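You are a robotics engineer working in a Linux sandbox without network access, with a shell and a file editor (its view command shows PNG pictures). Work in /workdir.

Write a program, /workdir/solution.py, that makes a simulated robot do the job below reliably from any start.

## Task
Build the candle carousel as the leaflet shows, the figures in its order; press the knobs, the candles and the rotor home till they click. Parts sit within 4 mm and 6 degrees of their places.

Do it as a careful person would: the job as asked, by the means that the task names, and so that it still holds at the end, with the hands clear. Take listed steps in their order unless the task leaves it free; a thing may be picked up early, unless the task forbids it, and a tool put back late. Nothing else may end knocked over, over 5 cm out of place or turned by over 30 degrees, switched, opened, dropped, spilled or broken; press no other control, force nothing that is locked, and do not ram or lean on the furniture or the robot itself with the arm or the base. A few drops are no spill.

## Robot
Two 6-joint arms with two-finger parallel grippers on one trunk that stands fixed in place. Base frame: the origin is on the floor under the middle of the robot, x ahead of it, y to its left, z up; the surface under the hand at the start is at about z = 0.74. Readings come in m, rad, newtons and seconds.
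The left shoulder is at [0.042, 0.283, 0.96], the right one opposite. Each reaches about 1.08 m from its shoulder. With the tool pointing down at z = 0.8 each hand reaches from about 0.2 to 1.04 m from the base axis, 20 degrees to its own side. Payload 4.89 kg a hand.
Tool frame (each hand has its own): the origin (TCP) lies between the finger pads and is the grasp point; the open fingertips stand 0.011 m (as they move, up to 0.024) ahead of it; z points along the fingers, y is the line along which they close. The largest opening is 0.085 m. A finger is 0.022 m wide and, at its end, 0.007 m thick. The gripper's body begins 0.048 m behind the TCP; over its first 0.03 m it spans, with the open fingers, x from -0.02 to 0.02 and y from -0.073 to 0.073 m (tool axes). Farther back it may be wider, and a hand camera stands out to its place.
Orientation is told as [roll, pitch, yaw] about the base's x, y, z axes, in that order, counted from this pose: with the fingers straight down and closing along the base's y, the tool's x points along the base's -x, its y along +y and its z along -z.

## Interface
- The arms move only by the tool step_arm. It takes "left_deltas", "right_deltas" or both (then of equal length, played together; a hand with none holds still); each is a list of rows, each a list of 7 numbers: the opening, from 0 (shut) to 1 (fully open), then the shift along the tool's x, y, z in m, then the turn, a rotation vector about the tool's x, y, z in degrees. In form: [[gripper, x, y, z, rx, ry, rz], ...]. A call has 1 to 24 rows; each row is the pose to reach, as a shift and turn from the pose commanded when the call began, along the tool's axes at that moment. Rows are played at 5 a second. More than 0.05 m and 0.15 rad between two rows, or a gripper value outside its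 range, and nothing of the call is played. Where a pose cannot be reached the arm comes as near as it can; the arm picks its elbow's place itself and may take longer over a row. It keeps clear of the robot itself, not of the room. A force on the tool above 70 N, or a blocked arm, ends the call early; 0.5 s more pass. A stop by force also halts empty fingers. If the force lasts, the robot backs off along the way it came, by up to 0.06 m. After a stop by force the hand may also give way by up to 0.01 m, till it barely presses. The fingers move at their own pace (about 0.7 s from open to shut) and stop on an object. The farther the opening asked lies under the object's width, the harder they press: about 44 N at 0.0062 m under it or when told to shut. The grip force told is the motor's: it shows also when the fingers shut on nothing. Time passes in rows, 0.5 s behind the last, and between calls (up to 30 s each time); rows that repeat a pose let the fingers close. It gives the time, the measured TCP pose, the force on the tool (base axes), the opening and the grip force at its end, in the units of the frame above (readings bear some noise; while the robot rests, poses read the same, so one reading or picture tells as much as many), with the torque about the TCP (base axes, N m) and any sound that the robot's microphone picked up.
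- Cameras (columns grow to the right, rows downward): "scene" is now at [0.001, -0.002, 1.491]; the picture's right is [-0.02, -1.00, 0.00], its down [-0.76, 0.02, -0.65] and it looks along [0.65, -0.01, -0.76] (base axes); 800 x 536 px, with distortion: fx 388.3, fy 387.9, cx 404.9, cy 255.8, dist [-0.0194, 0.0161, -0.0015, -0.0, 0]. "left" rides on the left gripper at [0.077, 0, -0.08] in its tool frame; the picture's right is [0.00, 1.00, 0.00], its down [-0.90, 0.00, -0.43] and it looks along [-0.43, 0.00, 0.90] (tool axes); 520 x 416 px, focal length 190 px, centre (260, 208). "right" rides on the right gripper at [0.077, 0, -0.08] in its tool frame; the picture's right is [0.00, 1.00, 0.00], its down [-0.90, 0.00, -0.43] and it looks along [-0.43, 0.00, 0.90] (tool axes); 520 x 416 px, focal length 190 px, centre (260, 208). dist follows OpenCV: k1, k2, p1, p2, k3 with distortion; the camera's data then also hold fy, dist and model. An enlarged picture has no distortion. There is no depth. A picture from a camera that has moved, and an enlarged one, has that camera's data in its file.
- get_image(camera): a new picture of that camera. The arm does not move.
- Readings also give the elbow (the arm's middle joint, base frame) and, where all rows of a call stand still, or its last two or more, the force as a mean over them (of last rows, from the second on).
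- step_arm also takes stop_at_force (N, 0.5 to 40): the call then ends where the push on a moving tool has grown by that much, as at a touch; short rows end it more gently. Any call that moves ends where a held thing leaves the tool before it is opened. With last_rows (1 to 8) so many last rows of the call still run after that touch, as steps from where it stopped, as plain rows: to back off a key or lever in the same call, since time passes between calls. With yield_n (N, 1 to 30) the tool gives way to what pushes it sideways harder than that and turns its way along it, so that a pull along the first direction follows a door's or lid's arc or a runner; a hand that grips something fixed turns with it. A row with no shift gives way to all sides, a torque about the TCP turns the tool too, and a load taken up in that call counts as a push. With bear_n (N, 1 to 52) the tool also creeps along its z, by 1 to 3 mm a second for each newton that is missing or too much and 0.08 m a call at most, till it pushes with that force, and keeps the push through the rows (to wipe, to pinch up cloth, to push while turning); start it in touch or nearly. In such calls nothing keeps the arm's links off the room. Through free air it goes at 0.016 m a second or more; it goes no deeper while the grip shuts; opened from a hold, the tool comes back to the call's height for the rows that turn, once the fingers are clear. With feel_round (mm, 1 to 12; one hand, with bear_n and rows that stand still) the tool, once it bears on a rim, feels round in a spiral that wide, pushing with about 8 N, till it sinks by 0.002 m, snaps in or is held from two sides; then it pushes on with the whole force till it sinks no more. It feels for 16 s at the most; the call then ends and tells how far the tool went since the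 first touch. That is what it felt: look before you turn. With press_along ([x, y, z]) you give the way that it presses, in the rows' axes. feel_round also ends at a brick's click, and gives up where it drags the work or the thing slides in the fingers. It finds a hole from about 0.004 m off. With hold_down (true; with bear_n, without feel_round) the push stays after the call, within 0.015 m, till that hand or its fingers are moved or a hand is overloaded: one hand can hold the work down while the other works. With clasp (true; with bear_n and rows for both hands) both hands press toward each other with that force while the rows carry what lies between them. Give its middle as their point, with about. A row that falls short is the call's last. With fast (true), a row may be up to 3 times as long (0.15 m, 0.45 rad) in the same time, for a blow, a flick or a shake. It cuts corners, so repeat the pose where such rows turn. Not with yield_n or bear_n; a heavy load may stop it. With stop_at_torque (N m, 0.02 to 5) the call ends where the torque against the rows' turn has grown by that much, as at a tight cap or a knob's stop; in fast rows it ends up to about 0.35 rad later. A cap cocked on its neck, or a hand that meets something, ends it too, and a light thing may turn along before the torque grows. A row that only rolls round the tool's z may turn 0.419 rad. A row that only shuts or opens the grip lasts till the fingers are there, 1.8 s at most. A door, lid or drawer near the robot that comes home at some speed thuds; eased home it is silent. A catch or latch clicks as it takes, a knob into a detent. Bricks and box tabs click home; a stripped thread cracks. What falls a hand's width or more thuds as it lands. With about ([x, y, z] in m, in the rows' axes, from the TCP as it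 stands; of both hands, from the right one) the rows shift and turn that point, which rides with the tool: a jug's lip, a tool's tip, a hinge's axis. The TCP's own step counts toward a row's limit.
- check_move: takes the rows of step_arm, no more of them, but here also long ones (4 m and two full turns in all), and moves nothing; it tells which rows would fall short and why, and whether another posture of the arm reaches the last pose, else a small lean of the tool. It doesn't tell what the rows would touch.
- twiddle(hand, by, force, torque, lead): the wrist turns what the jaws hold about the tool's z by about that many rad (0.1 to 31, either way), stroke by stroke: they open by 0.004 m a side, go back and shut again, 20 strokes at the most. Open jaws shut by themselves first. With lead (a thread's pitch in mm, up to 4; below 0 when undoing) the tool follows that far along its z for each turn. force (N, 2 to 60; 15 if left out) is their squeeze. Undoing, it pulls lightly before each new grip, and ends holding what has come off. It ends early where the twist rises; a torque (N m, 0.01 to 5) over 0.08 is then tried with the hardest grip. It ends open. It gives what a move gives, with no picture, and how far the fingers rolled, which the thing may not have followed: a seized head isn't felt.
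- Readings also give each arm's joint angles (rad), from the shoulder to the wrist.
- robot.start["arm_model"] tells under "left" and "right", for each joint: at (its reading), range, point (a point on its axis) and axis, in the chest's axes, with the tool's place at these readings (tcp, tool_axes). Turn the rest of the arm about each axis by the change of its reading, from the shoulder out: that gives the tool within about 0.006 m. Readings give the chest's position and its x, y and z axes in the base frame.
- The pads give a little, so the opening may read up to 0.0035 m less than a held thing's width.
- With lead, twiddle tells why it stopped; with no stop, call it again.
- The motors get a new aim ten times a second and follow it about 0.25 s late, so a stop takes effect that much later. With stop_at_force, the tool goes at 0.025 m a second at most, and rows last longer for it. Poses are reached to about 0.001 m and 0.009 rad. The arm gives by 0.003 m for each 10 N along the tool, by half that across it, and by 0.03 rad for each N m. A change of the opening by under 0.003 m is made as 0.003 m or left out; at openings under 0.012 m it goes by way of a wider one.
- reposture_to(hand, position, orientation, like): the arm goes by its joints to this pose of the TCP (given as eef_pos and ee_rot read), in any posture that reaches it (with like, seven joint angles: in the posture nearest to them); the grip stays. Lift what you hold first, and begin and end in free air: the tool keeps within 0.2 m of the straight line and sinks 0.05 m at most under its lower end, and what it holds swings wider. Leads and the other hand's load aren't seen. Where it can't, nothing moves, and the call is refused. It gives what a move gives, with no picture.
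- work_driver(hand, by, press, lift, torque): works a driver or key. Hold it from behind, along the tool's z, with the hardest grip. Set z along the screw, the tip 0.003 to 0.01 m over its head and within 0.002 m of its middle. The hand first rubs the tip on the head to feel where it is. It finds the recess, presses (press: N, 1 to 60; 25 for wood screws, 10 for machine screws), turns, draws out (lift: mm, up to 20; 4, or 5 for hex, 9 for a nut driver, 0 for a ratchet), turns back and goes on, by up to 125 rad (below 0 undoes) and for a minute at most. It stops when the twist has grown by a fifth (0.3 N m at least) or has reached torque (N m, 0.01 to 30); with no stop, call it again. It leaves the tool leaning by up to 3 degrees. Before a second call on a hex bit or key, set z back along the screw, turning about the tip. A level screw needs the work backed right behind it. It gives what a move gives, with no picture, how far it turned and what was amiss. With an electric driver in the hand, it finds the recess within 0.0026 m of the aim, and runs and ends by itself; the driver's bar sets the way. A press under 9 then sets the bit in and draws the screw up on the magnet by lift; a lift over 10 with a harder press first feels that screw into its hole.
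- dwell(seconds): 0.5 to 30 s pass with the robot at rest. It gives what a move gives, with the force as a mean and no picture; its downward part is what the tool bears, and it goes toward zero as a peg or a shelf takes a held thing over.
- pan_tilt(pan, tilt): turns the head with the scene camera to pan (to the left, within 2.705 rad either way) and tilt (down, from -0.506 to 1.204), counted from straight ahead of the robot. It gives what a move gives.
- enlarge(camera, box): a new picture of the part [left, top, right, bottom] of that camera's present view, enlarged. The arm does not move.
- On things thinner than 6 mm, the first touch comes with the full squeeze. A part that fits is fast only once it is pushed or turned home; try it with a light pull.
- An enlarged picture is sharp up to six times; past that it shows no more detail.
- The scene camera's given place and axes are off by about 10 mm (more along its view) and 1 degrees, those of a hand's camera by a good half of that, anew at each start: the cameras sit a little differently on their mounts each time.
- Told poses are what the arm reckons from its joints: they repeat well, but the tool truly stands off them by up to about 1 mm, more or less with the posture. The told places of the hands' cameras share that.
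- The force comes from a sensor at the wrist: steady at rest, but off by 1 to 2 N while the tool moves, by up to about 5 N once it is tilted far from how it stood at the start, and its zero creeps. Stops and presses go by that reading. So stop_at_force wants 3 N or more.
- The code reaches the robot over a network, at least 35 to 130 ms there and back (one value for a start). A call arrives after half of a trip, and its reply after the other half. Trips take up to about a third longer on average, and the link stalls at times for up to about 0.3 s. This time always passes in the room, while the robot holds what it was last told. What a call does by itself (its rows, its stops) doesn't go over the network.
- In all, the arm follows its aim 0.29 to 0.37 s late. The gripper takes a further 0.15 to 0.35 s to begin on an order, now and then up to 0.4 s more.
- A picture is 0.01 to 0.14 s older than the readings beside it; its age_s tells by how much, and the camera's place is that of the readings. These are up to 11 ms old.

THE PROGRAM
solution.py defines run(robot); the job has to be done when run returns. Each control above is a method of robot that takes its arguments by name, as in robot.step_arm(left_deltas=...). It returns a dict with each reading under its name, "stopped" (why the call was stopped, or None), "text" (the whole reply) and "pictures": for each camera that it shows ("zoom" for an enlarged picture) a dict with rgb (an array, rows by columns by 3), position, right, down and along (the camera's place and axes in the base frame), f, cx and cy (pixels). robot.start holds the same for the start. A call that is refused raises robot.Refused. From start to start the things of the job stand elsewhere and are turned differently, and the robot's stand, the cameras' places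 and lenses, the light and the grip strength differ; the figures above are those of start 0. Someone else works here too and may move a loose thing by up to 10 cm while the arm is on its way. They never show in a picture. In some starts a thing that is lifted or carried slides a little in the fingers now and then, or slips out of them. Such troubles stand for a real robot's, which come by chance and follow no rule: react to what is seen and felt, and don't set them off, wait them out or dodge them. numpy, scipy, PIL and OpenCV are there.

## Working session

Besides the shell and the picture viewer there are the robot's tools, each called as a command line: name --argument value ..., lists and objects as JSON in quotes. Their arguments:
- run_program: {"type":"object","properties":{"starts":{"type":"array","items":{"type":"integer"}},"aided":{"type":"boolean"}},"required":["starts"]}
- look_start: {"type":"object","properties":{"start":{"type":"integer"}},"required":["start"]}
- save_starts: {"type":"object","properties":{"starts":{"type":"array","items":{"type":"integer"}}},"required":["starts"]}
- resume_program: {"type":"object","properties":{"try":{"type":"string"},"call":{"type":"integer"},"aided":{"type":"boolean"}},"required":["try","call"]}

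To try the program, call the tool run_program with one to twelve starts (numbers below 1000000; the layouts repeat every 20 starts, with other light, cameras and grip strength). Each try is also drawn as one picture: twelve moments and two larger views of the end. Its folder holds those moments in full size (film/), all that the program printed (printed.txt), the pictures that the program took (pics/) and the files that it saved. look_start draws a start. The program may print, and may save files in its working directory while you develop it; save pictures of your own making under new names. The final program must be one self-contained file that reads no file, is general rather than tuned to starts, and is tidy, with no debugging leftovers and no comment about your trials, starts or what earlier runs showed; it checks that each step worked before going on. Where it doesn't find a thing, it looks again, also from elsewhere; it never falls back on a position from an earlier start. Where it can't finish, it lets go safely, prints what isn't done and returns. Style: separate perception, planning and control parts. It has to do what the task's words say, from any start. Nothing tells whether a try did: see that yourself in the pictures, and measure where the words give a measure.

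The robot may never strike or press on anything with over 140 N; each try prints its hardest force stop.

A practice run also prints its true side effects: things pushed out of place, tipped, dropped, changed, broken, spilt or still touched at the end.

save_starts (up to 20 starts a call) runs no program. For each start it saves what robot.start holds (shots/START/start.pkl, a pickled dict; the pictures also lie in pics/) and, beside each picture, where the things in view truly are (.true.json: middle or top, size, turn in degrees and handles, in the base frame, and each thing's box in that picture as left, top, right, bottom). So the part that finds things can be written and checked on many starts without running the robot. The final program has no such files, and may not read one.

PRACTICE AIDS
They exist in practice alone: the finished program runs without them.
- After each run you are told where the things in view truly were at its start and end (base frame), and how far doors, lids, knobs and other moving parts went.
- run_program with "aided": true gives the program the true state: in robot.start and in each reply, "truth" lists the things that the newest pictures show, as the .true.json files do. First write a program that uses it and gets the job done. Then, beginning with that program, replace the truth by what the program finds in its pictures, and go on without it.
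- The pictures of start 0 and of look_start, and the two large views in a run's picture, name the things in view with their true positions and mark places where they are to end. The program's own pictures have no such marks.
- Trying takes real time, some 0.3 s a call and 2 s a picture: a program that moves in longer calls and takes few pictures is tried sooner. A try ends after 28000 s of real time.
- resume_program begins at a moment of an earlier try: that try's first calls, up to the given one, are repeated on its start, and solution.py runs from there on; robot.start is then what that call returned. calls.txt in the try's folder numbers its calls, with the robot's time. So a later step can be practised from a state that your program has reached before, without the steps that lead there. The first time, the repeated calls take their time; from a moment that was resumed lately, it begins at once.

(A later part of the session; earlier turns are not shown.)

```bash
cd /workdir && python tmp/pp.py 044_start75 988 1010 0.6 4 && cat src/vision.py
```

```text
from leaflet import *
# ======================================================================================
# Perception, part 1: views, and fitting a known shape to the edges in them.
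# ======================================================================================

SHAPE_DOUBT = 0.3 * MM
MOUNT_DOUBT = (0.006, 0.006, 0.01, 0.012, 0.012, 0.012)


class Camera:
    """A hand camera: its told mount, the correction found for it, and how it sees the table's colour."""

    def __init__(self, picture, tool):
        self.mount = make_pose(CAMERA_PLACE, (inverse(tool) @ told_pose(picture))[:3, :3])
        self.optics = picture["f"], picture["cx"], picture["cy"]
        self.size = picture["rgb"].shape[1::-1]
        self.correction = np.eye(4)
        self.table_tone = np.zeros(3)

    def box_around(self, tool, points, room):
        """The part of the picture that shows these points with some room (m) around them."""
        focal, cx, cy = self.optics
        local = transform(inverse(tool @ self.mount @ self.correction), points)
        depth = np.maximum(local[:, 2:], 0.02)
        pixels, pad = local[:, :2] / depth * focal + (cx, cy), focal * room / depth
        low, high = (pixels - pad).min(axis=0), (pixels + pad).max(axis=0)
        size = np.array(self.size, float)
        half = size / 2 * np.clip(((high - low) / size).max(), 1 / 6, 1)
        centre = np.clip((low + high) / 2, half, size - half)
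        return [int(round(value)) for value in (*(centre - half), *(centre + half))]


def told_pose(picture):
    left, _, right = np.linalg.svd(np.c_[picture["right"], picture["down"], picture["along"]])
    return make_pose(picture["position"], left @ right)


def tone_of(rgb):
    """Log brightness, log red / green and log green / blue."""
    logs = np.log(rgb.astype(np.float32) + 6)
    red, green, blue = logs[..., 0], logs[..., 1], logs[..., 2]
    return np.stack([logs.mean(axis=-1), red - green, green - blue], axis=-1)


def ramp(value, zero, one):
    return np.clip((value - zero) / (one - zero), 0, 1)


def lookup(image, pixels):
    """Bilinear samples of an image at an array of (column, row)."""
    flat = pixels.reshape(-1, 2).astype(np.float32)
    padded = np.zeros((-(-max(len(flat), 1) // 1024) * 1024, 2), np.float32)
    padded[:len(flat)] = flat
    samples = cv2.remap(image, padded.reshape(-1, 1024, 2), None, cv2.INTER_LINEAR, borderMode=cv2.BORDER_REPLICATE)
    return samples.reshape(len(padded), -1)[:len(flat)].reshape(pixels.shape[:-1] + image.shape[2:])


# Colours, told by their tone relative to the table top, which cancels the light and the camera's cast.
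COLOURS = {
    "red": lambda light, red, yellow: ramp(red, 0.4, 0.65),
    "green": lambda light, red, yellow: ramp(red, -0.3, -0.5),
    "white": lambda light, red, yellow: ramp(yellow, -0.06, -0.16) * ramp(red, 0.02, -0.05)
    * ramp(red, -0.45, -0.3) * ramp(light, -0.9, -0.6),
    "black": lambda light, red, yellow: ramp(light, -0.2, -0.55) * ramp(red + yellow, -0.12, -0.3)
    * ramp(red, -0.45, -0.3),
    "walnut": lambda light, red, yellow: ramp(light, -0.12, -0.32) * ramp(red - 0.5 * yellow, 0.04, 0.12)
    * ramp(red, 0.85, 0.6),
    "brass": lambda light, red, yellow: ramp(yellow, 0.2, 0.5) * ramp(red, -0.4, -0.25),
    "beech": lambda light, red, yellow: ramp(yellow, 0.04, 0.1) * ramp(yellow, 0.55, 0.4) * ramp(red, 0.02, 0.06)
    * ramp(red, 0.45, 0.3),
    "pale": lambda light, red, yellow: ramp(light, -0.1, 0.35) * ramp(yellow, -0.32, -0.22),
    "paper": lambda light, red, yellow: ndimage.binary_fill_holes((red + yellow < -0.18) & (light > -1.2)),
    "table": lambda light, red, yellow: ramp(np.abs(red), 0.13, 0.08) * ramp(np.abs(yellow), 0.17, 0.11)
    * ramp(light, -0.9, -0.6),
}


class View:
    """One picture with the camera's place; the hand that carries the camera, and its load, hide part of it."""

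    def __init__(self, picture, camera, opening, load=None):
        self.rgb, self.camera, self.told = picture["rgb"], camera, told_pose(picture)
        self.focal = picture["f"]
        self.centre = np.array([picture["cx"], picture["cy"]]) - 0.5
        self.size = np.array(self.rgb.shape[1::-1])
        self.tool = self.told @ inverse(camera.mount)
        self.screens = [([block for block, _ in hand_blocks(opening) if block not in CAMERA_BLOCKS], self.tool)]
        if load:
            self.screens.append((load.kind.solids, self.tool @ load.pose))
        self.cache = {}
        self.mask([])

    @property
    def pose(self):
        return self.told @ self.camera.correction

    def project(self, points):
        local = transform(inverse(self.pose), points)
        return local[..., :2] / np.maximum(local[..., 2:], 1e-3) * self.focal + self.centre

    def shows(self, pixels, border=2):
        return np.all((pixels > border) & (pixels < self.size - 1 - border), axis=-1)

    def mask(self, things, bare=()):
        """Takes the pixels that the hand and these things cover out of the search, but for where bare things lie on top."""
        self.masked = np.zeros(self.rgb.shape[:2], np.uint8)
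        layers = [(thing.kind.solids, thing.pose, int(thing not in bare))
                  for thing in sorted([*things, *bare], key=lambda thing: thing.middle[2])]
        for solids, frame, covered in layers + [(*screen, 1) for screen in self.screens]:
            for solid in solids:
                points = transform(frame, solid.shell)
                points = points[transform(inverse(self.pose), points)[:, 2] > 0.01]
                if len(points) > 2:
                    hull = cv2.convexHull(np.round(self.project(points)).astype(np.int32))
                    cv2.fillConvexPoly(self.masked, hull, covered)
                    cv2.polylines(self.masked, [hull], True, covered, 1 + 2 * covered)

    def pixel_size(self, point):
        return max(transform(inverse(self.pose), point)[2], 0.02) / self.focal

    def smooth(self, blur):
        blur = round(2 * blur) / 2
        if blur not in self.cache:
            self.cache[blur] = cv2.GaussianBlur(np.log(self.rgb.astype(np.float32) + 25), (0, 0), blur)
        return self.cache[blur]

    def colour(self, name):
        if name not in self.cache:
            tone = tone_of(cv2.GaussianBlur(self.rgb, (0, 0), 0.8)) - self.camera.table_tone
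            self.cache[name] = COLOURS[name](*np.moveaxis(tone, -1, 0)).astype(np.float32)
        return self.cache[name]

    def outline(self, kind, pose, others=()):
        """The visible edges of a thing, as points and tangents in its own frame."""
        place = self.pose[:3, 3]
        eye = transform(inverse(pose), place)
        spacing = max(4 * self.pixel_size(transform(pose, kind.middle)), 0.6 * MM)
        points, tangents = map(np.vstack, zip(*(solid.edges(eye, spacing) for solid in kind.solids)))
        keep = self.shows(self.project(transform(pose, points)))
        points, tangents = points[keep], tangents[keep]
        screens = [(kind.solids, pose), *self.screens, *((other.kind.solids, other.pose) for other in others)]
        for (solids, frame), margin in zip(screens, [0.15 * MM] + [-0.4 * MM] * len(screens)):
            into = inverse(frame)
            keep = ~hidden_by(solids, transform(into @ pose, points), transform(into, place), margin)
            points, tangents = points[keep], tangents[keep]
        return points, tangents

    def normals(self, points, tangents):
        run = unit(self.project(points + 0.1 * MM * tangents) - self.project(points))
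        return np.stack([run[..., 1], -run[..., 0]], axis=-1)

    def match(self, points, tangents, reach):
        """Finds an edge within `reach` pixels of each point.

        Gives how each point's image moves across its edge as the point moves, the gaps, and the contrasts.
        """
        pixels, normals = self.project(points), self.normals(points, tangents)
        offsets = np.arange(-np.ceil(2 * reach) - 3, np.ceil(2 * reach) + 4) / 2
        across = pixels[:, None] + offsets[:, None] * normals[:, None]
        along = normals[:, None, ::-1] * (1.5, -1.5)
        profile = sum(lookup(self.smooth(1.0), across + k * along) for k in (-1, 0, 1)) / 3
        slope, offsets = np.linalg.norm(profile[:, 2:] - profile[:, :-2], axis=-1), offsets[1:-1]
        peaks = (slope[:, 1:-1] >= slope[:, :-2]) & (slope[:, 1:-1] >= slope[:, 2:])
        merit = np.sqrt(slope[:, 1:-1]) * peaks * np.exp(-(offsets[1:-1] / reach) ** 2)
        rows, best = np.arange(len(points)), merit.argmax(axis=1) + 1
        before, peak, after = (slope[rows, best + k] for k in (-1, 0, 1))
        gaps = offsets[best] + 0.25 * np.clip((before - after) / np.minimum(before - 2 * peak + after, -1e-9), -2, 2)
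        return self.motion(points, normals), gaps, ramp(peak * (merit.max(axis=1) > 0), 0.012, 0.045)

    def motion(self, points, directions):
        """How fast each point's image moves in its direction as the point moves along x, y and z."""
        slant = np.sum(directions * (self.project(points) - self.centre), axis=1, keepdims=True) / self.focal
        depth = transform(inverse(self.pose), points)[:, 2:]
        return np.c_[directions, -slant] @ self.pose[:3, :3].T * self.focal / depth


@dataclass(eq=False)
class Thing:
    """A thing at a pose; quality is the share of its visible outline that was found on edges."""
    kind: Kind
    pose: np.ndarray
    quality: float = 1.0

    @property
    def middle(self):
        return transform(self.pose, self.kind.middle)

    @property
    def cloud(self):
        return transform(self.pose, self.kind.cloud)


def shifts(*vectors):
    """Ways in which a pose may be off, as rows of (shift, turn), each one standard deviation long."""
    return np.c_[np.array(vectors, float), np.zeros((len(vectors), 3))]


def turns(pose, pivot, *vectors):
    return np.c_[np.cross(vectors, pose[:3, 3] - pivot), np.array(vectors, float)]


def best_aligned(kind, poses, views, step, others=(), pull=0.0):
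    """Of nearby poses, `step` metres apart, the one whose outline lies on the most edges, with its score.

    pull: the share of its score that a pose loses for each metre that it is from the middle one.
    """
    poses = np.array(poses)
    nominal, scores = poses[len(poses) // 2], np.zeros(len(poses))
    for view in views:
        points, tangents = view.outline(kind, nominal, others)
        if len(points) < 8:
            continue
        pick = np.linspace(0, len(points) - 1, min(len(points), 220)).astype(int)
        points, tangents = points[pick], tangents[pick]
        blur = np.clip(0.45 * step / view.pixel_size(transform(nominal, kind.middle)), 1.0, 5.0)
        image = view.smooth(blur)
        for chunk in np.array_split(np.arange(len(poses)), len(poses) // 1500 + 1):
            axes = poses[chunk, :3, :3].transpose(0, 2, 1)
            world = points @ axes + poses[chunk, None, :3, 3]
            pixels, normals = view.project(world), blur * view.normals(world, tangents @ axes)
            across, along = (np.linalg.norm(lookup(image, pixels + d) - lookup(image, pixels - d), axis=-1)
                             for d in (normals, normals[..., ::-1] * (1, -1)))
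            contrast = np.maximum(across - along, 0)
            scores[chunk] += np.sum(contrast / (contrast + 0.12) * view.shows(pixels), axis=1)
    scores = (scores + 1) * (1 - pull * np.linalg.norm((poses - nominal)[:, :3] @ np.r_[kind.middle, 1], axis=1))
    return scores.max(), poses[scores.argmax()]


def edge_equations(view, pose, outline, reach):
    """Weighted least-squares rows for a shift and turn of the pose, and how many points sit on edges."""
    points, tangents = transform(pose, outline[0]), outline[1] @ pose[:3, :3].T
    doubt = SHAPE_DOUBT / view.pixel_size(points.mean(axis=0))
    reach = max(reach, 1.5 * doubt)
    motion, gaps, contrast = view.match(points, tangents, reach)
    weights = contrast / (1 + (gaps / (0.35 * reach)) ** 2) * min(1.0, 60 / len(points)) / (0.6 ** 2 + doubt ** 2)
    rows = np.c_[motion, np.cross(points - pose[:3, 3], motion)]
    return rows, gaps, weights, np.sum(contrast * ramp(np.abs(gaps) / max(1.0, 0.7 * doubt), 1.8, 1.0))


def fit(thing, views, freedom, start=None, slack=1.5 * MM, others=()):
    """Refines a thing's pose on the edges, within `freedom` of its present pose."""
    pose = thing.pose if start is None else start
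    state = np.linalg.lstsq(freedom.T, offset(thing.pose, pose), rcond=None)[0]
    for round_, share in enumerate((1, 1, 0.7, 0.5, 0.35, 0.25, 0.2, 0.2)):
        if round_ in (0, 3):
            outlines = [(view, view.outline(thing.kind, pose, others)) for view in views]
            outlines = [(view, outline) for view, outline in outlines if len(outline[0]) >= 8]
        system, pull, found = np.eye(len(state)), -state, 0.0
        for view, outline in outlines:
            reach = np.clip(share * slack / view.pixel_size(transform(pose, thing.kind.middle)), 2.0, 14.0)
            rows, gaps, weights, hits = edge_equations(view, pose, outline, reach)
            rows = rows @ freedom.T
            system, pull, found = system + rows.T * weights @ rows, pull + rows.T @ (weights * gaps), found + hits
        step = np.linalg.solve(system, pull)
        state, pose = state + step, nudged(pose, step @ freedom)
    return Thing(thing.kind, pose, found / max(sum(len(outline[0]) for _, outline in outlines), 1))


def pose_grid(pose, *sweeps):
    """Poses around one pose; each sweep is (row of shift and turn for one step, steps to either side)."""
    ranges = [np.arange(-count, count + 1) for _, count in sweeps]
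    steps = np.array(list(itertools.product(*ranges))) @ np.array([row for row, _ in sweeps])
    poses = np.tile(np.eye(4), (len(steps), 1, 1))
    poses[:, :3, :3] = Rotation.from_rotvec(steps[:, 3:]).as_matrix() @ pose[:3, :3]
    poses[:, :3, 3] = pose[:3, 3] + steps[:, :3]
    return poses


def point_equations(view, pose, points, targets):
    """Least-squares rows, gaps and weights that bring points of a thing onto given pixels."""
    points, directions = np.tile(transform(pose, points), (2, 1)), np.repeat(np.eye(2), len(points), axis=0)
    motion = view.motion(points, directions)
    gaps = np.sum((np.tile(targets, (2, 1)) - view.project(points)) * directions, axis=1)
    return np.c_[motion, np.cross(points - pose[:3, 3], motion)], gaps, np.ones(len(gaps))


def calibration_step(prior, pose, equations, base_doubt):
    """One step toward the camera mounts and the base pose that meet each (view, rows, gaps, weights)."""
    cameras = list(dict.fromkeys(view.camera for view, *_ in equations))
    doubts = np.r_[base_doubt, np.tile(MOUNT_DOUBT, len(cameras))]
    system = np.eye(len(doubts))
    pull = -np.concatenate([offset(prior, pose), *(offset(np.eye(4), each.correction) for each in cameras)]) / doubts
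    for view, rows, gaps, weights in equations:
        axes, lever = view.pose[:3, :3], pose[:3, 3] - view.pose[:3, 3]
        own = -np.c_[rows[:, :3] @ axes, (rows[:, 3:] + np.cross(lever, rows[:, :3])) @ axes]
        rows = np.hstack([rows, *(own * (each is view.camera) for each in cameras)]) * doubts
        system, pull = system + rows.T * weights @ rows, pull + rows.T @ (weights * gaps)
    steps = (np.linalg.solve(system, pull) * doubts).reshape(-1, 6)
    for camera, step in zip(cameras, steps[1:]):
        camera.correction = camera.correction @ nudged(np.eye(4), step)
    return nudged(pose, steps[0])


def calibrate(views, base, slack, base_doubt, sightings=()):
    """Finds the cameras' true mounts, with the base's pose, from views of the base from several sides.

    sightings: (view, the base where that view shows it), to start from if a mount is far off.
    """
    pose, points = base.pose, circle(70, 25) * MM
    targets = [(view, view.project(transform(seen.pose, points))) for view, seen in sightings]
    for _ in range(3 if targets else 0):
        equations = [(view, *point_equations(view, pose, points, pixels)) for view, pixels in targets]
        pose = calibration_step(base.pose, pose, equations, base_doubt)
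    for round_, share in enumerate((1, 1, 0.7, 0.5, 0.3, 0.2, 0.1, 0.1, 0.1, 0.1)):
        if round_ in (0, 4):
            outlines = [(view, view.outline(BASE, pose)) for view in views]
            outlines = [(view, outline) for view, outline in outlines if len(outline[0]) >= 40]
        reaches = [np.clip(share * slack / view.pixel_size(pose[:3, 3]), 2.0, 10.0) for view, _ in outlines]
        found = [(view, *edge_equations(view, pose, outline, reach)) for (view, outline), reach in zip(outlines, reaches)]
        pose = calibration_step(base.pose, pose, [each[:4] for each in found], base_doubt)
    return Thing(BASE, pose, sum(each[4] for each in found) / max(sum(len(outline[0]) for _, outline in outlines), 1))
```

View /workdir/tmp/a.png

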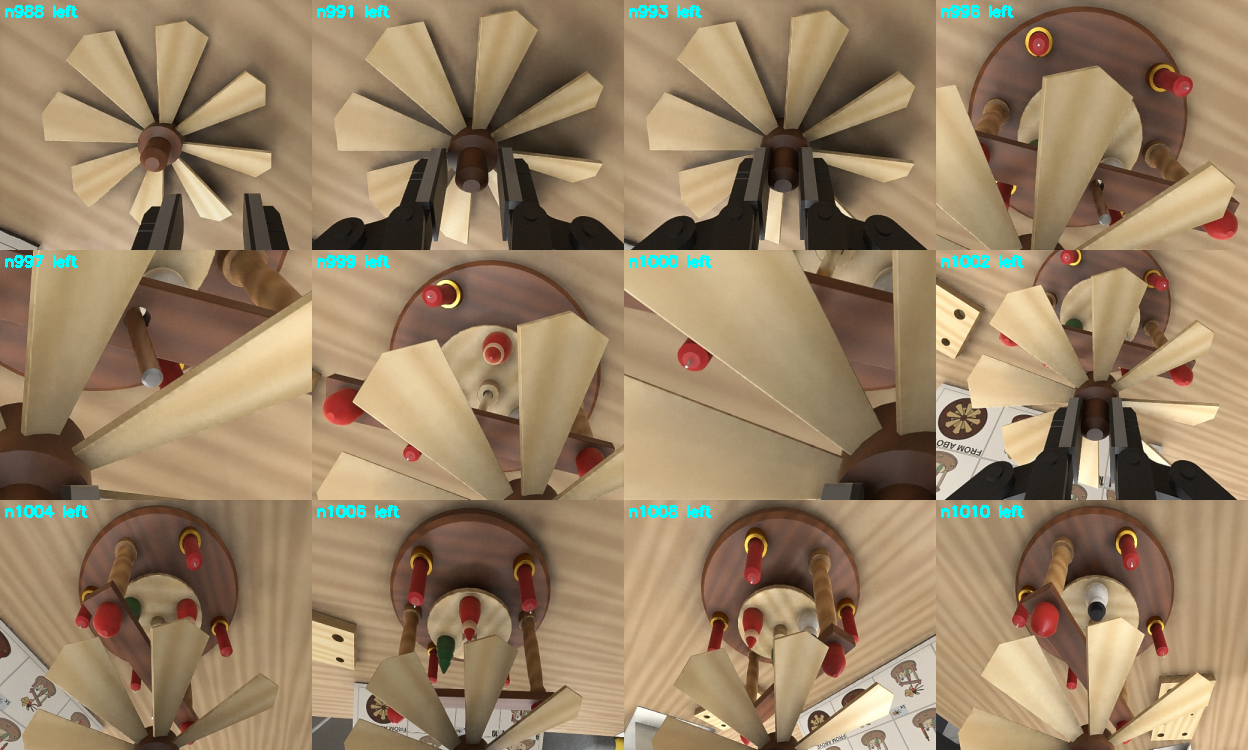

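```bash
cd /workdir && awk '/^\[781\]  plan/{f=1} f{print} /^\[1131\]/{exit}' runs/044_start82/full.txt | grep -v "measure_freely\|measure_seated\|sharpen base" | cut -c1-200 | head -150
```

```text
[781]  plan knob right pick 1/-20/-8 place 133/70/0 cost 3.0 
[787]   fit#414 sharpen knob q0.77 [ 0.3  0.   1.  -0.  -0.   0.7]
[787]   fit#415 sharpen knob q0.75 [ -0.1   4.2   1.   -0.   -0.  -20. ]
[787]   fit#416 sharpen knob q0.25 [ 3.3 -0.   0.3 -0.  -0.   2.4]
[787]   fit#417 sharpen knob q0.05 [ 2.9  1.8  0.3 -0.  -0.   7.5]
[787]   fit#418 sharpen knob q0.01 [ 0.1  0.1 -0.  -0.  -0.  -4.1]
[787]   fit#419 sharpen knob q0.00 [-1.  -1.5  0.  -0.  -0.  -0.9]
[787]   fit#420 sharpen knob q0.00 [ 1.3  0.2  0.   0.   0.  -0.7]
[787]   fit#421 sharpen knob q0.00 [0. 0. 0. 0. 0. 0.]
[787]   fit#422 measure_resting knob q0.79 [-0.1 -0.   0.   0.  -0.7  0.3]
[790]   fit#423 take knob q0.00 [ 0.   0.  -0.  -0.  -0.   0.2]
Trouble: the knob has been moved.
[854]   CONFIRM knob 3 [ 652. -362.  749.] lean 113 q0.93 -> [([652.0, -362.0, 749.0], 111, 0.84)]
[854]  recovered; loose:  []
[854] STEP 10 knob 
[854]  plan knob right pick -85/0/0 place -135/0/21 cost 2.2 STAGING
[859]   fit#462 sharpen knob q0.75 [-0.4 -1.5 -1.8  0.   0.   4.4]
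[859]   fit#463 sharpen knob q0.77 [ -1.3   2.8  -2.    0.    0.  -16.4]
[859]   fit#464 sharpen knob q0.30 [ 2.5  1.1 -0.3  0.  -0.   9.4]
[859]   fit#465 sharpen knob q0.05 [-0.6 -0.8 -0.   0.   0.  -9.5]
[859]   fit#466 sharpen knob q0.00 [ 1.5  0.9 -0.   0.   0.  -0.8]
[859]   fit#467 sharpen knob q0.06 [ 0.1 -1.9 -0.  -0.  -0.  -7.9]
[859]   fit#468 sharpen knob q0.64 [-2.  -2.3 -0.1 -0.  -0.   1.3]
[859]   fit#469 sharpen knob q0.00 [0. 0. 0. 0. 0. 0.]
[859]   fit#470 measure_resting knob q0.77 [-0.  -0.  -0.3 -0.   0.3 -0.2]
[859]  plan knob right pick -81/-0/0 place -30/0/0 cost 2.0 STAGING
[863]   fit#471 sharpen knob q0.64 [ 0.3 -0.4 -0.9  0.  -0.   2.9]
[863]   fit#472 sharpen knob q0.65 [ -1.    2.2  -0.8   0.   -0.  -17.8]
[863]   fit#473 sharpen knob q0.24 [ 1.8  1.2 -1.8  0.  -0.   4.1]
[863]   fit#474 sharpen knob q0.04 [ 0.3 -0.1 -0.1 -0.   0.  -2.3]
[863]   fit#475 sharpen knob q0.00 [0. 0. 0. 0. 0. 0.]
[863]   fit#476 sharpen knob q0.00 [0. 0. 0. 0. 0. 0.]
[863]   fit#477 sharpen knob q0.00 [0. 0. 0. 0. 0. 0.]
[863]   fit#478 sharpen knob q0.00 [0. 0. 0. 0. 0. 0.]
[863]   fit#479 sharpen knob q0.59 [ 0.2 -0.6 -1.7  0.   0.   2.1]
[863]   fit#480 sharpen knob q0.55 [ -1.5   1.5  -1.3   0.    0.  -18.6]
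[863]   fit#481 sharpen knob q0.24 [ 0.8 -1.2 -3.   0.   0.  -4.3]
[863]   fit#482 sharpen knob q0.14 [-0.2  5.4  1.1 -0.  -0.  25.1]
[863]   fit#483 sharpen knob q0.00 [ 0.8 -1.4 -0.  -0.   0.   0.1]
[863]   fit#484 sharpen knob q0.00 [0. 0. 0. 0. 0. 0.]
[863]   fit#485 sharpen knob q0.00 [0. 0. 0. 0. 0. 0.]
[863]   fit#486 sharpen knob q0.00 [0. 0. 0. 0. 0. 0.]
[863]   fit#487 measure_resting knob q0.65 [-0.   0.   0.  -0.   0.2 -0. ]
[866]   fit#488 take knob q0.86 [ 0.2 -1.4  0.6 -0.   0.   5.1]
[866]   fit#489 take knob q0.64 [-0.1  0.3  0.7 -0.   0.  -0.5]
[868]   fit#490 measure_gripped knob q0.67 [ 0.7  0.3 -0.1  0.  -0.   0. ]
[871]   fit#491 refined knob q0.63 [ 0.1 -0.   0.1 -0.  -0.   0. ]
[871]   fit#492 refined knob q0.63 [ 0.3 -0.1 -0.2 -0.1 -0.1  0. ]
[874]   play 8 4 False F [0.5 0.5 0.7] w27.4 err [0.  0.2 0. ] part [-262.9 -214.5    7.9]
[877]  plan knob right pick 60/-30/0 place 73/60/-0 cost 1.0 
[881]   fit#493 sharpen knob q0.45 [-0.7  0.3 -0.7 -0.   0.  -4.2]
[881]   fit#494 sharpen knob q0.29 [ -2.7   0.9  -1.9   0.   -0.  -13.6]
[881]   fit#495 sharpen knob q0.50 [ 2.8  7.5  0.2  0.  -0.  19.5]
[881]   fit#496 sharpen knob q0.03 [-1.8  0.7  0.3 -0.  -0.  -4.6]
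[881]   fit#497 sharpen knob q0.00 [-0.5  0.  -0.  -0.   0.   0. ]
[881]   fit#498 sharpen knob q0.00 [-0.5  0.6 -0.  -0.  -0.  -0.6]
[881]   fit#499 sharpen knob q0.00 [0. 0. 0. 0. 0. 0.]
[881]   fit#500 sharpen knob q0.00 [0. 0. 0. 0. 0. 0.]
[881]   fit#501 sharpen knob q0.39 [-0.6  0.2 -0.9 -0.  -0.  -2.7]
[881]   fit#502 sharpen knob q0.35 [ -3.2   0.6  -2.1  -0.   -0.  -18.4]
[881]   fit#503 sharpen knob q0.28 [-0.2  0.3  1.1  0.  -0.  -1.3]
[881]   fit#504 sharpen knob q0.02 [ -2.4  -2.2   0.    0.    0.  -10.9]
[881]   fit#505 sharpen knob q0.01 [ 2.8  5.4 -0.1  0.  -0.   4.1]
[881]   fit#506 sharpen knob q0.01 [ 0.9  1.9 -0.   0.  -0.  -1.1]
[881]   fit#507 sharpen knob q0.00 [0. 0. 0. 0. 0. 0.]
[881]   fit#508 sharpen knob q0.00 [0. 0. 0. 0. 0. 0.]
[881]   fit#509 measure_resting knob q0.50 [ 0.1  0.2  0.1 -0.   0.   1. ]
[881]  plan knob right pick -9/-0/0 place -26/-90/-0 cost 1.0 
[885]   fit#510 sharpen knob q0.40 [-0.4  0.4 -1.1 -0.   0.   3.3]
[885]   fit#511 sharpen knob q0.38 [ 0.9 -0.3 -1.4 -0.  -0.  -0.5]
[885]   fit#512 sharpen knob q0.07 [-2.6 -1.6 -0.2  0.   0.  10.6]
[885]   fit#513 sharpen knob q0.06 [-0.6 -2.3  0.3 -0.   0.   7. ]
[885]   fit#514 sharpen knob q0.00 [-0.2 -1.1 -0.   0.   0.  -0.5]
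[885]   fit#515 sharpen knob q0.00 [-0.4  0.3 -0.   0.   0.  -0.2]
[885]   fit#516 sharpen knob q0.00 [0. 0. 0. 0. 0. 0.]
[885]   fit#517 sharpen knob q0.00 [0. 0. 0. 0. 0. 0.]
[885]   fit#518 sharpen knob q0.30 [ 0.4  0.  -2.  -0.  -0.   4.1]
[885]   fit#519 sharpen knob q0.33 [-2.1  0.6  1.1  0.   0.   5.9]
[885]   fit#520 sharpen knob q0.30 [ 1.2 -0.1 -1.8 -0.   0.  -0.2]
[885]   fit#521 sharpen knob q0.22 [ -2.1   1.2   1.   -0.    0.  -10. ]
[885]   fit#522 sharpen knob q0.05 [  1.6  -0.4  -1.1  -0.    0.  -10.7]
[885]   fit#523 sharpen knob q0.00 [ 1.2  0.4  0.  -0.  -0.   0. ]
[885]   fit#524 sharpen knob q0.00 [0. 0. 0. 0. 0. 0.]
[885]   fit#525 sharpen knob q0.00 [0. 0. 0. 0. 0. 0.]
[885]   fit#526 measure_resting knob q0.41 [-0.2 -0.   0.3 -0.  -0.1  0.5]
Trouble: the knob is not where it was.
[949]   CONFIRM knob 3 [ 641. -300.  749.] lean 110 q0.94 -> [([641.0, -299.0, 750.0], 110, 0.87)]
[949]  recovered; loose:  []
[949] STEP 10 knob 
[949]  plan knob right pick 52/-50/-0 place 119/60/0 cost 2.4 
[953]   fit#582 sharpen knob q0.01 [-1.1 -0.1  0.   0.   0.  -0. ]
[953]   fit#583 sharpen knob q0.00 [0. 0. 0. 0. 0. 0.]
[953]   fit#584 sharpen knob q0.00 [-0.3 -0.5  0.  -0.  -0.  -0.3]
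[953]   fit#585 sharpen knob q0.01 [ 1.4  1.5 -0.1  0.  -0.  -0.8]
[953]   fit#586 sharpen knob q0.00 [ 1.2  0.2 -0.   0.   0.   0.5]
[953]   fit#587 sharpen knob q0.00 [ 1.  -0.2  0.   0.   0.  -0.1]
[953]   fit#588 sharpen knob q0.00 [0. 0. 0. 0. 0. 0.]
[953]   fit#589 sharpen knob q0.00 [0. 0. 0. 0. 0. 0.]
[953]   fit#590 sharpen knob q0.00 [ 1.8  0.2 -0.  -0.  -0.  -0. ]
[953]   fit#591 sharpen knob q0.00 [ 0.3  0.5 -0.  -0.  -0.  -0. ]
[953]   fit#592 sharpen knob q0.00 [ 0.  0. -0.  0. -0.  0.]
[953]   fit#593 sharpen knob q0.00 [0. 0. 0. 0. 0. 0.]
[953]   fit#594 sharpen knob q0.02 [ -0.1   0.6  -0.    0.    0.  -16.5]
[953]   fit#595 sharpen knob q0.00 [ 1.6 -0.5  0.1  0.   0.  -3.2]
[953]   fit#596 sharpen knob q0.00 [0. 0. 0. 0. 0. 0.]
[953]   fit#597 sharpen knob q0.00 [0. 0. 0. 0. 0. 0.]
[953]   fit#598 measure_resting knob q0.00 [-0.  -0.   0.  -0.   0.   0.1]
Trouble: the knob is not where it was.
[1017]   CONFIRM knob 3 [ 641. -300.  750.] lean 111 q0.97 -> [([641.0, -299.0, 749.0], 110, 0.9)]
[1017]  recovered; loose:  []
[1017] STEP 10 knob 
[1017]  plan knob left pick 52/-50/0 place -40/60/-0 cost 2.6 
[1023]   fit#653 sharpen knob q0.57 [-0.9 -0.4 -0.5 -0.  -0.  -5. ]
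[1023]   fit#654 sharpen knob q0.62 [ -3.4   0.6  -1.1   0.    0.  -14.4]
[1023]   fit#655 sharpen knob q0.20 [ 0.7  2.2 -0.9  0.   0.   4.9]
[1023]   fit#656 sharpen knob q0.07 [-1.8  4.8  1.7 -0.  -0.  16.2]
[1023]   fit#657 sharpen knob q0.00 [0. 0. 0. 0. 0. 0.]
[1023]   fit#658 sharpen knob q0.00 [0. 0. 0. 0. 0. 0.]
[1023]   fit#659 sharpen knob q0.00 [0. 0. 0. 0. 0. 0.]
[1023]   fit#660 sharpen knob q0.00 [0. 0. 0. 0. 0. 0.]
[1023]   fit#661 sharpen knob q0.55 [-1.  -0.4 -0.7  0.   0.  -5.4]
[1023]   fit#662 sharpen knob q0.56 [ -2.1   0.5  -0.6   0.   -0.  -17.9]
[1023]   fit#663 sharpen knob q0.43 [ 1.6 -1.2 -3.5 -0.   0.   2. ]
[1023]   fit#664 sharpen knob q0.00 [0. 0. 0. 0. 0. 0.]
[1023]   fit#665 sharpen knob q0.05 [ 0.6 -1.7 -0.1  0.  -0.  -5.4]
[1023]   fit#666 sharpen knob q0.00 [0. 0. 0. 0. 0. 0.]
[1023]   fit#667 sharpen knob q0.00 [0. 0. 0. 0. 0. 0.]
[1023]   fit#668 sharpen knob q0.00 [0. 0. 0. 0. 0. 0.]
[1023]   fit#669 measure_resting knob q0.59 [-0.4  0.3  0.4 -0.5  0.5 -1.8]
[1023]  plan knob left pick 57/-31/0 place -42/60/0 cost 1.1 
[1027]   fit#670 sharpen knob q0.48 [-0.5  0.3 -0.2  0.  -0.  -1. ]
[1027]   fit#671 sharpen knob q0.49 [ -1.6   0.8   0.3   0.   -0.  -15.9]
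[1027]   fit#672 sharpen knob q0.12 [ 1.3  1.4  0.3 -0.  -0.   4.4]
[1027]   fit#673 sharpen knob q0.11 [ 0.4  6.3  3.3  0.  -0.  15.4]
[1027]   fit#674 sharpen knob q0.00 [0. 0. 0. 0. 0. 0.]
[1027]   fit#675 sharpen knob q0.00 [0. 0. 0. 0. 0. 0.]
[1027]   fit#676 sharpen knob q0.00 [0. 0. 0. 0. 0. 0.]
[1027]   fit#677 sharpen knob q0.00 [0. 0. 0. 0. 0. 0.]
[1027]   fit#678 sharpen knob q0.36 [-0.7  0.3 -0.2  0.  -0.  -2. ]
[1027]   fit#679 sharpen knob q0.44 [ -3.9   0.6   0.8   0.   -0.  -18.9]
[1027]   fit#680 sharpen knob q0.35 [-0.3 -0.4 -1.5  0.   0.  -2.6]
[1027]   fit#681 sharpen knob q0.09 [-2.8 -1.3  1.8  0.   0.  -3.7]
[1027]   fit#682 sharpen knob q0.00 [0. 0. 0. 0. 0. 0.]
[1027]   fit#683 sharpen knob q0.00 [0. 0. 0. 0. 0. 0.]
[1027]   fit#684 sharpen knob q0.00 [0. 0. 0. 0. 0. 0.]
[1027]   fit#685 sharpen knob q0.00 [0. 0. 0. 0. 0. 0.]
[1027]   fit#686 measure_resting knob q0.55 [-0.7  0.5  0.9  0.1 -0.1 -3.4]
[1030]   fit#687 take knob q0.62 [-0.8  0.8 -0.2  0.  -0.  -6.5]
[1030]   fit#688 take knob q0.52 [-0.5  0.5  0.2 -0.  -0.  -3.7]
[1032]   fit#689 measure_gripped knob q0.55 [ 0.7  1.1  0.3  0.  -0.  -0. ]
```

```bash
cd /workdir && cat src/parts.py src/leaflet.py src/arm.py
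```

```text
from shapes import *
# ======================================================================================
# The kit: shapes and colours of its parts (mm, origin under the middle of the foot).
# ======================================================================================


@dataclass(eq=False)
class Kind:
    """A sort of thing.

    marks: (colour, points in mm); margins: (colour, points that lack it); symmetry: how often it repeats
    in a turn, 0 if it is round; wheel: round as a whole, so that only details show how it is turned;
    telltale: where the two ends look alike, the height of the spot that marks the top and the radius around it.
    """
    name: str
    solids: list
    marks: list
    margins: tuple = ()
    symmetry: int = 0
    wheel: bool = False
    telltale: tuple = ()

    def __post_init__(self):
        self.cloud = np.vstack([solid.surface(max(4 * MM, solid.reach / 25)) for solid in self.solids])
        self.radius = np.hypot(*self.cloud[:, :2].T).max()
        self.height = self.cloud[:, 2].max()
        self.middle = UP * self.height / 2
        self.length = max(self.height, 2 * self.radius)
        self.hull = Block(self.cloud.min(axis=0) / MM, self.cloud.max(axis=0) / MM)
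        self.colour = self.marks[0][0] if self.marks else "white"
        if self.marks:
            self.core, around = self.marks[0][1].mean(axis=0) * MM, self.margins[1] * MM
            self.outward = unit(around - self.cloud[cKDTree(self.cloud).query(around)[1]])


def circle(radius, height, count=8, phase=0.0):
    angle = phase + np.arange(count) * 2 * np.pi / count
    return np.c_[radius * np.cos(angle), radius * np.sin(angle), np.full(count, float(height))]


def column(radius, *heights):
    return np.vstack([circle(radius, height, 6) for height in heights])


def patch(xs, ys, height):
    return np.array([(x, y, height) for x in xs for y in ys], float)


def tube(outer, inner, low, high, at=(0, 0)):
    return Lathe([(outer, low), (outer, high)], [(outer, high), (inner, high)], (inner, low, high), at)


def blade(angle):
    pitch = about_z(angle) @ turn([BLADE_PITCH, 0, 0])
    corners = np.array([(13, -4.2, 0), (70, -16, 0), (76, 0, 0), (70, 16, 0), (13, 4.2, 0)]) * MM
    return Vane(corners @ pitch.T + UP * 12 * MM, 1.5 * MM)


BLADE_PITCH = 28 * DEG
SOCKET_PLACES = np.array([(74, 0), (-74, 0)])
CUP_PLACES = np.array([(52.7, 62.8), (-52.7, 62.8), (-52.7, -62.8), (52.7, -62.8)])
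PEG_PLACES = circle(36, 0, 3, 30 * DEG)[:, :2]
RACK_FLOOR = 5
RACK_PLACES = {"spindle": [(0, 0)], "post": [(-69, 0), (69, 0)],
               "candle": [(-69, 51.5), (-23, 51.5), (23, 51.5), (69, 51.5)]}

BASE = Kind(
    "base",
    [Lathe([(99.8, 0), (99.8, 14.7), (96, 18.4)], [(96, 18.4)]), tube(14.45, 10.95, 18.4, 24.5),
     *(tube(11.3, 6.3, 18.4, 31.8, place) for place in SOCKET_PLACES),
     *(tube(10.8, 7.65, 18.4, 31.1, place) for place in CUP_PLACES)],
    [("walnut", np.vstack([circle(35, 18), circle(58, 18, 12), circle(94, 18, 16)]))],
    ("walnut", circle(116, 10, 16)), symmetry=2, wheel=True)
BEARING = Kind(
    "bearing",
    [Lathe([(9, 0), (10, 1), (10, 17), (9, 18)], [(4.85, 18)], (4.0, 5, 18))],
    [("white", column(6.5, 6, 15))], ("white", np.vstack([circle(17, 9), circle(4, 34, 4)])), telltale=(18, 7))
SPINDLE = Kind(
    "spindle",
    [Lathe([(1.2, 0), (3, 2), (3, 174), (2, 175)], [(2, 175)]), Lathe([(8, 15), (8, 21)], [(8, 21)])],
    [("brass", circle(5.5, 18)), ("white", column(1, 45, 70, 95, 120, 145, 168)[::3])], ("brass", circle(15, 18)))
TURNTABLE = Kind(
    "turntable",
    [Lathe([(51.9, 0), (51.9, 5.2), (51.3, 6)], [(51.3, 6)]), tube(8.8, 3.8, 6, 24),
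     *(Lathe([(2.9, 6), (2.9, 15), (2, 16)], [(2, 16)], at=place) for place in PEG_PLACES)],
    [("pale", np.vstack([circle(25, 6), circle(46, 6, 16)]))], ("pale", circle(61, 3, 16)), symmetry=3, wheel=True)
PEG = Kind("peg", [Lathe([(2.9, 0), (2.9, 9), (2, 10)], [(2.9, 0), (2, 10)])], [])
GNOME = Kind(
    "gnome",
    [Lathe([(10.8, 0), (11.9, 1), (11.8, 12.5), (8, 28), (6.3, 30), (7.4, 32), (7.5, 36.5), (5.8, 40), (0.9, 52)],
           [(6.3, 30), (5.8, 40)])],
    [("red", np.vstack([column(8, 5, 14), column(1.5, 44)]))], ("red", circle(19, 10)))
SNOWMAN = Kind(
    "snowman",
    [Lathe([(10.2, 0), (12, 3), (12, 15), (7.4, 22.7), (9, 27.3), (8.8, 32), (7, 37), (8.9, 37), (8.9, 38.6),
            (6, 38.6), (6, 47)], [(6, 47)])],
    [("white", column(9, 5, 12)), ("black", column(3, 43))], ("white", circle(19, 10)))
FIR = Kind(
    "fir",
    [Lathe([(11, 0), (11.9, 1), (11.9, 11.2), (8.4, 21.2), (10.4, 21.9), (5.6, 34.4), (7.4, 34.9), (0.9, 52)])],
    [("green", np.vstack([column(8, 5, 14), column(3, 28), column(1.5, 42)]))], ("green", circle(19, 10)))
POST = Kind(
    "post",
    [Lathe([(5, 0), (6, 1), (6, 14), (7.8, 14), (8.9, 19.5), (6.9, 26), (8.3, 47), (8.1, 75), (7.8, 98), (6.6, 115),
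            (8.4, 123), (7.4, 126), (3.95, 126), (3.95, 147), (3, 148)], [(3, 148)])],
    [("beech", np.vstack([column(3, 5, 35, 60, 85, 118), column(1, 143)]))],
    ("beech", np.vstack([circle(15, 35), circle(15, 110), circle(3, -8, 4), circle(3, 156, 4)])))
CROSSBAR = Kind(
    "crossbar",
    [Block((-88, -12, 0), (88, 12, 10)),
     *(Lathe([(radius, 9.9), (radius, 10)], [(radius, 10)], at=(x, 0))
       for x, radius in ((-74, 4.8), (0, 4.4), (74, 4.8)))],
    [("walnut", patch((-83, -55, -20, 20, 55, 83), (-7, 7), 8))],
    ("walnut", np.vstack([patch((-70, -25, 25, 70), (-22, 22), 5), patch((-97, 97), (-5, 5), 5),
                          *(patch((-60, -25, 25, 60), (0,), height) for height in (-14, 24))])), symmetry=2)
KNOB = Kind(
    "knob",
    [Lathe([(8, 0), (9, 1), (9, 15), (6.5, 20), (2, 25)], [(4.5, 0)], (4, 0, 13))],
    [("red", np.vstack([column(6, 4, 13), column(1.5, 21)]))],
    ("red", np.vstack([circle(15, 8), circle(12, 23), circle(4, -7, 4), circle(3, 32, 4)])))
CANDLE = Kind(
    "candle",
    [Lathe([(6, 0), (7, 1), (7, 63), (4, 66)], [(4, 66)])],
    [("red", column(3.5, 5, 22, 40, 59))],
    ("red", np.vstack([circle(14, 22), circle(14, 52), circle(3, -7, 4), circle(3, 74, 4)])), telltale=(70, 3))
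ROTOR = Kind(
    "rotor",
    [Lathe([(13, 0), (14, 1), (14, 20), (7.9, 22), (7.9, 38), (4, 42)], [(14, 20), (4, 42), (3.6, 0)], (3.4, 0, 15)),
     *(blade(k * np.pi / 4) for k in range(8))],
    [("walnut", np.vstack([column(9, 18), column(4, 34)]))], ("walnut", circle(30, 14, 16)), symmetry=8, wheel=True)
RACK = Kind(
    "rack",
    [Block((-90, -20, 0), (90, 72, 20))],
    [("pale", patch((-82, -45, 0, 45, 82), (-13, 25, 66), 20)),
     ("red", np.array([(x, y, z) for x, y in RACK_PLACES["candle"] for z in (35, 60)]))],
    ("pale", np.vstack([patch((-60, 0, 60), (-32, 84), 10), patch((-102, 102), (0, 50), 10)])), symmetry=1)

# The room that the spindle may lean into as long as no crossbar holds it, and that which the figures go round in.
SWAY = Kind("sway", [Lathe([(5, 30), (19, 175)])], [])
ROUND = Kind("round", [Lathe([(48, 6), (48, 21), (45, 44), (42, 53), (37, 58)])], [])

# A leaflet stand: a plate, and a sheet that leans back along x from the plate's front edge.
STAND_PLATE = Block((-95, -210, 0), (95, 210, 3))
STAND_SHEET = Block((-2, -210, 0), (2, 210, 299), make_pose((-95 * MM, 0, 4 * MM), turn([0, 30 * DEG, 0])))
STAND = Kind("leaflet stand", [STAND_PLATE, STAND_SHEET], [], symmetry=1)

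CAMERA_PLACE = np.array([0.077, 0, -0.08])
CAMERA_BLOCKS = [Block((63, -17, -118), (102, 17, -80)), Block((30, -7, -128), (70, 7, -100))]


def finger_reach(opening):
    """How far the fingertips stand ahead of the TCP: they swing on 57 mm links."""
    sine = (opening / 2 - 5.3 * MM) / (57.15 * MM)
    return 24 * MM - 57.15 * MM * (0.9957 - np.sqrt(1 - sine ** 2))


@functools.lru_cache(64)
def hand_blocks(opening):
    """The gripper as (block, wanted extra room) in the tool frame."""
    half, tip = opening / 2 / MM, finger_reach(opening) / MM
    knuckle = 66 + 7 * opening / 0.085
    blocks = [(Block((-20, -41, -96), (20, 41, -47)), 3 * MM),
              (Block((-55, -17, -120), (-30, 17, -79)), 4 * MM),
              *((block, 5 * MM) for block in CAMERA_BLOCKS)]
    for side in (-1, 1):
        blocks += [(Block((-11, side * half, tip - 38), (11, side * (half + 7.5), tip)), 0.0),
                   (Block((-11, side * (half + 6), tip - 42), (11, side * (half + 13.5), tip - 6)), 0.0),
                   (Block((-18, side * (half + 1), -60), (18, side * (half + 37), tip - 41)), 2 * MM),
                   (Block((-15, side * 30, -96), (15, side * knuckle, tip - 66)), 3 * MM)]
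    return blocks
from parts import *
# ======================================================================================
# The leaflet's steps, in their order.
# ======================================================================================


@dataclass(eq=False)
class Step:
    """One part going onto its host (an earlier step; None for the base).

    place: where its foot ends in the host's frame, and depth: how far it slides to get there (mm).
    """
    kind: Kind
    host: "Step"
    place: tuple
    depth: float
    clicks: bool = False


BEARING_STEP = Step(BEARING, None, (0, 0, 18.4), 6.1)
SPINDLE_STEP = Step(SPINDLE, BEARING_STEP, (0, 0, 5), 13)
TURNTABLE_STEP = Step(TURNTABLE, SPINDLE_STEP, (0, 0, 22), 153)
FIGURE_STEPS = [Step(kind, TURNTABLE_STEP, (*PEG_PLACES[peg], 6), 10) for kind, peg in ((GNOME, 1), (SNOWMAN, 0), (FIR, 2))]
POST_STEPS = [Step(POST, None, (*place, 18.4), 13.4) for place in SOCKET_PLACES]
CROSSBAR_STEP = Step(CROSSBAR, None, (0, 0, 144.4), 22)
KNOB_STEPS = [Step(KNOB, post, (0, 0, 136), 12, clicks=True) for post in POST_STEPS]
CANDLE_STEPS = [Step(CANDLE, None, (*place, 18.4), 12.7, clicks=True) for place in CUP_PLACES]
ROTOR_STEP = Step(ROTOR, SPINDLE_STEP, (0, 0, 163), 12, clicks=True)

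LEAFLET = [BEARING_STEP, SPINDLE_STEP, TURNTABLE_STEP, *FIGURE_STEPS, *POST_STEPS, CROSSBAR_STEP,
           *KNOB_STEPS, *CANDLE_STEPS, ROTOR_STEP]
from planner import *
# ======================================================================================
# Control, part 1: one arm.
# ======================================================================================

FULL_OPENING = 0.085
ROWS_PER_CALL = 24
SIDE_GIVE = 0.2 * MM
MOST_JOLTS = 3


class Trouble(Exception):
    """Something did not go as planned, so that the step has to be tried anew; `part` is a loose part to look for."""

    def __init__(self, message, part=None):
        super().__init__(message)
        self.part = part


class Slip(Trouble):
    """A part has left the fingers."""


class Arm:
    """Plays paths, keeps track of the commanded pose (`aim`) and of what it holds, and takes pictures.

    target: the pose at which it is about to take or put in a part; failed_at: the targets at which that failed;
    misses: the failures since it took its load; jolts: the calls in a row that an overload has ended.
    """

    def __init__(self, robot, name):
        self.robot, self.name = robot, name
        self.clicked, self.bias, self.pictures, self.jolts = False, np.zeros(3), 0, 0
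        self.read(robot.start)
        self.aim, self.opening = self.pose, FULL_OPENING
        self.kinematics = Kinematics(robot.start["arm_model"][name], np.array(robot.start["chest position"]))
        self.camera = Camera(robot.start["pictures"][name], self.pose)
        self.load = self.load_width = self.taken_from = None
        self.parked, self.target, self.failed_at, self.misses = False, None, [], 0

    @property
    def effort(self):
        return 0.3 * self.parked

    @property
    def carried(self):
        """The load where it is now."""
        return Thing(self.load.kind, self.pose @ self.load.pose)

    def read(self, reply):
        axes = Rotation.from_euler("xyz", reply[f"{self.name}_ee_rot"]).as_matrix() @ tool_axes(0)
        self.pose = make_pose(reply[f"{self.name}_eef_pos"] + self.bias, axes)
        self.force = np.array(reply[f"{self.name}_wrist_force"])
        self.width = reply[f"{self.name}_width"]
        for sound in re.findall(r"snap|click|pop", str(reply.get("heard"))):
            self.clicked = sound != "pop"

    def deltas(self, poses):
        steps = [inverse(self.aim) @ pose for pose in poses]
        rows = [[self.opening / FULL_OPENING, *step[:3, 3], *turn_vector(step[:3, :3]) / DEG] for step in steps]
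        return {f"{self.name}_deltas": np.array(rows).tolist()}

    def play(self, poses, **options):
        """Plays one row for each pose, as far as they are within reach; tells whether all of them ran."""
        if self.jolts >= MOST_JOLTS:
            raise Trouble(f"the {self.name} arm is stuck")
        rows = self.within_reach(poses)
        for first in range(0, len(rows), ROWS_PER_CALL):
            chunk = rows[first:first + ROWS_PER_CALL]
            try:
                reply = self.robot.step_arm(**self.deltas(chunk), **options)
            except self.robot.Refused as refusal:
                raise Trouble(f"a move was refused ({refusal})") from refusal
            self.read(reply)
            felt = reply["stopped"] and "as much as was asked" in reply["stopped"]
            self.aim = self.got_to(chunk[-1]) if felt else self.pose if reply["stopped"] else chunk[-1]
            if self.load and (self.width < 0.45 * self.load_width or "left the tool" in str(reply["stopped"])):
                part, self.load = self.carried, None
                raise Slip(f"the {part.kind.name} slipped out of the fingers", part)
            self.jolts = self.jolts + 1 if reply["stopped"] and not felt else 0
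            if reply["stopped"]:
                return False
        return len(rows) == len(poses)

    def within_reach(self, poses):
        reaches = self.kinematics.reaches
        return list(itertools.takewhile(reaches, poses)) if reaches(self.aim) else poses

    def got_to(self, end):
        """The pose on the way from the aim to `end` that the tool has come to."""
        run = (end - self.aim)[:3, 3]
        return between(self.aim, end, (self.pose - self.aim)[:3, 3] @ run / max(run @ run, 1e-12))

    def move(self, *corners, stride=0.04):
        """Moves through free air and comes to rest."""
        poses = rows_along([self.aim, *corners], stride) + [corners[-1]]
        if len(self.within_reach(poses)) < len(poses):
            raise Trouble("a move is out of reach")
        arrived = self.play(poses)
        miss = np.linalg.norm((self.pose - self.aim)[:3, 3])
        self.aim = between(self.aim, self.pose, 0.25 if miss < 2 * MM else 1.0)
        if not arrived or miss > 5 * MM:
            raise Trouble("the arm did not arrive")

    def feel(self, goal, stride, force):
        """Moves straight toward a pose till something pushes back; tells whether it got there."""
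        before, way = self.force, unit((goal - self.aim)[:3, 3])
        arrived = self.play(rows_along([self.aim, goal], stride, stride / 0.1), stop_at_force=force)
        return arrived and (before - self.force) @ way < force / 2

    def steady(self, goal, point):
        """Nudges the tool so that a point that rides with it comes nearer to where the goal has it."""
        for _ in range(2):
            miss = transform(goal, point) - transform(self.pose, point)
            if np.hypot(*miss[:2]) > 0.45 * MM:
                self.play([shifted(self.aim, 0.8 * miss * (1, 1, 0.5))])

    def sink(self, way, limit):
        """Goes this far in small steps, giving way to side forces; tells whether it did so against less than `limit`."""
        before, end, along = self.force, self.pose[:3, 3] + way, unit(way)
        for _ in range(12):
            push = self.force - before
            if -push @ along > limit:
                break
            if (end - self.pose[:3, 3]) @ along < 0.7 * MM:
                return True
            side = push - (push @ along) * along
            self.play([shifted(self.aim, along * min(1.5 * MM, way @ along) + side * SIDE_GIVE * (np.linalg.norm(side) > 1))])
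        return False

    def ease_off(self, push):
        """Lessens a downward push till the arm gives by this much at most."""
        self.play([at_height(self.aim, max(self.aim[2, 3], self.pose[2, 3] - push))])

    def set_fingers(self, opening):
        self.opening = opening
        self.play([self.aim])

    def view(self, box, through_load=False):
        """An enlarged picture. The told places of tool and camera differ by a fixed bias, which is averaged out here."""
        picture = self.robot.enlarge(camera=self.name, box=box)["pictures"]["zoom"]
        view = View(picture, self.camera, self.width, None if through_load else self.load)
        self.pictures += 1
        change = (view.tool - self.pose)[:3, 3] / self.pictures
        self.bias, self.pose, self.aim = self.bias + change, shifted(self.pose, change), shifted(self.aim, change)
        return view

    def look_at(self, points, room, through_load=False):
        return self.view(self.camera.box_around(self.pose, points, room), through_load)
```

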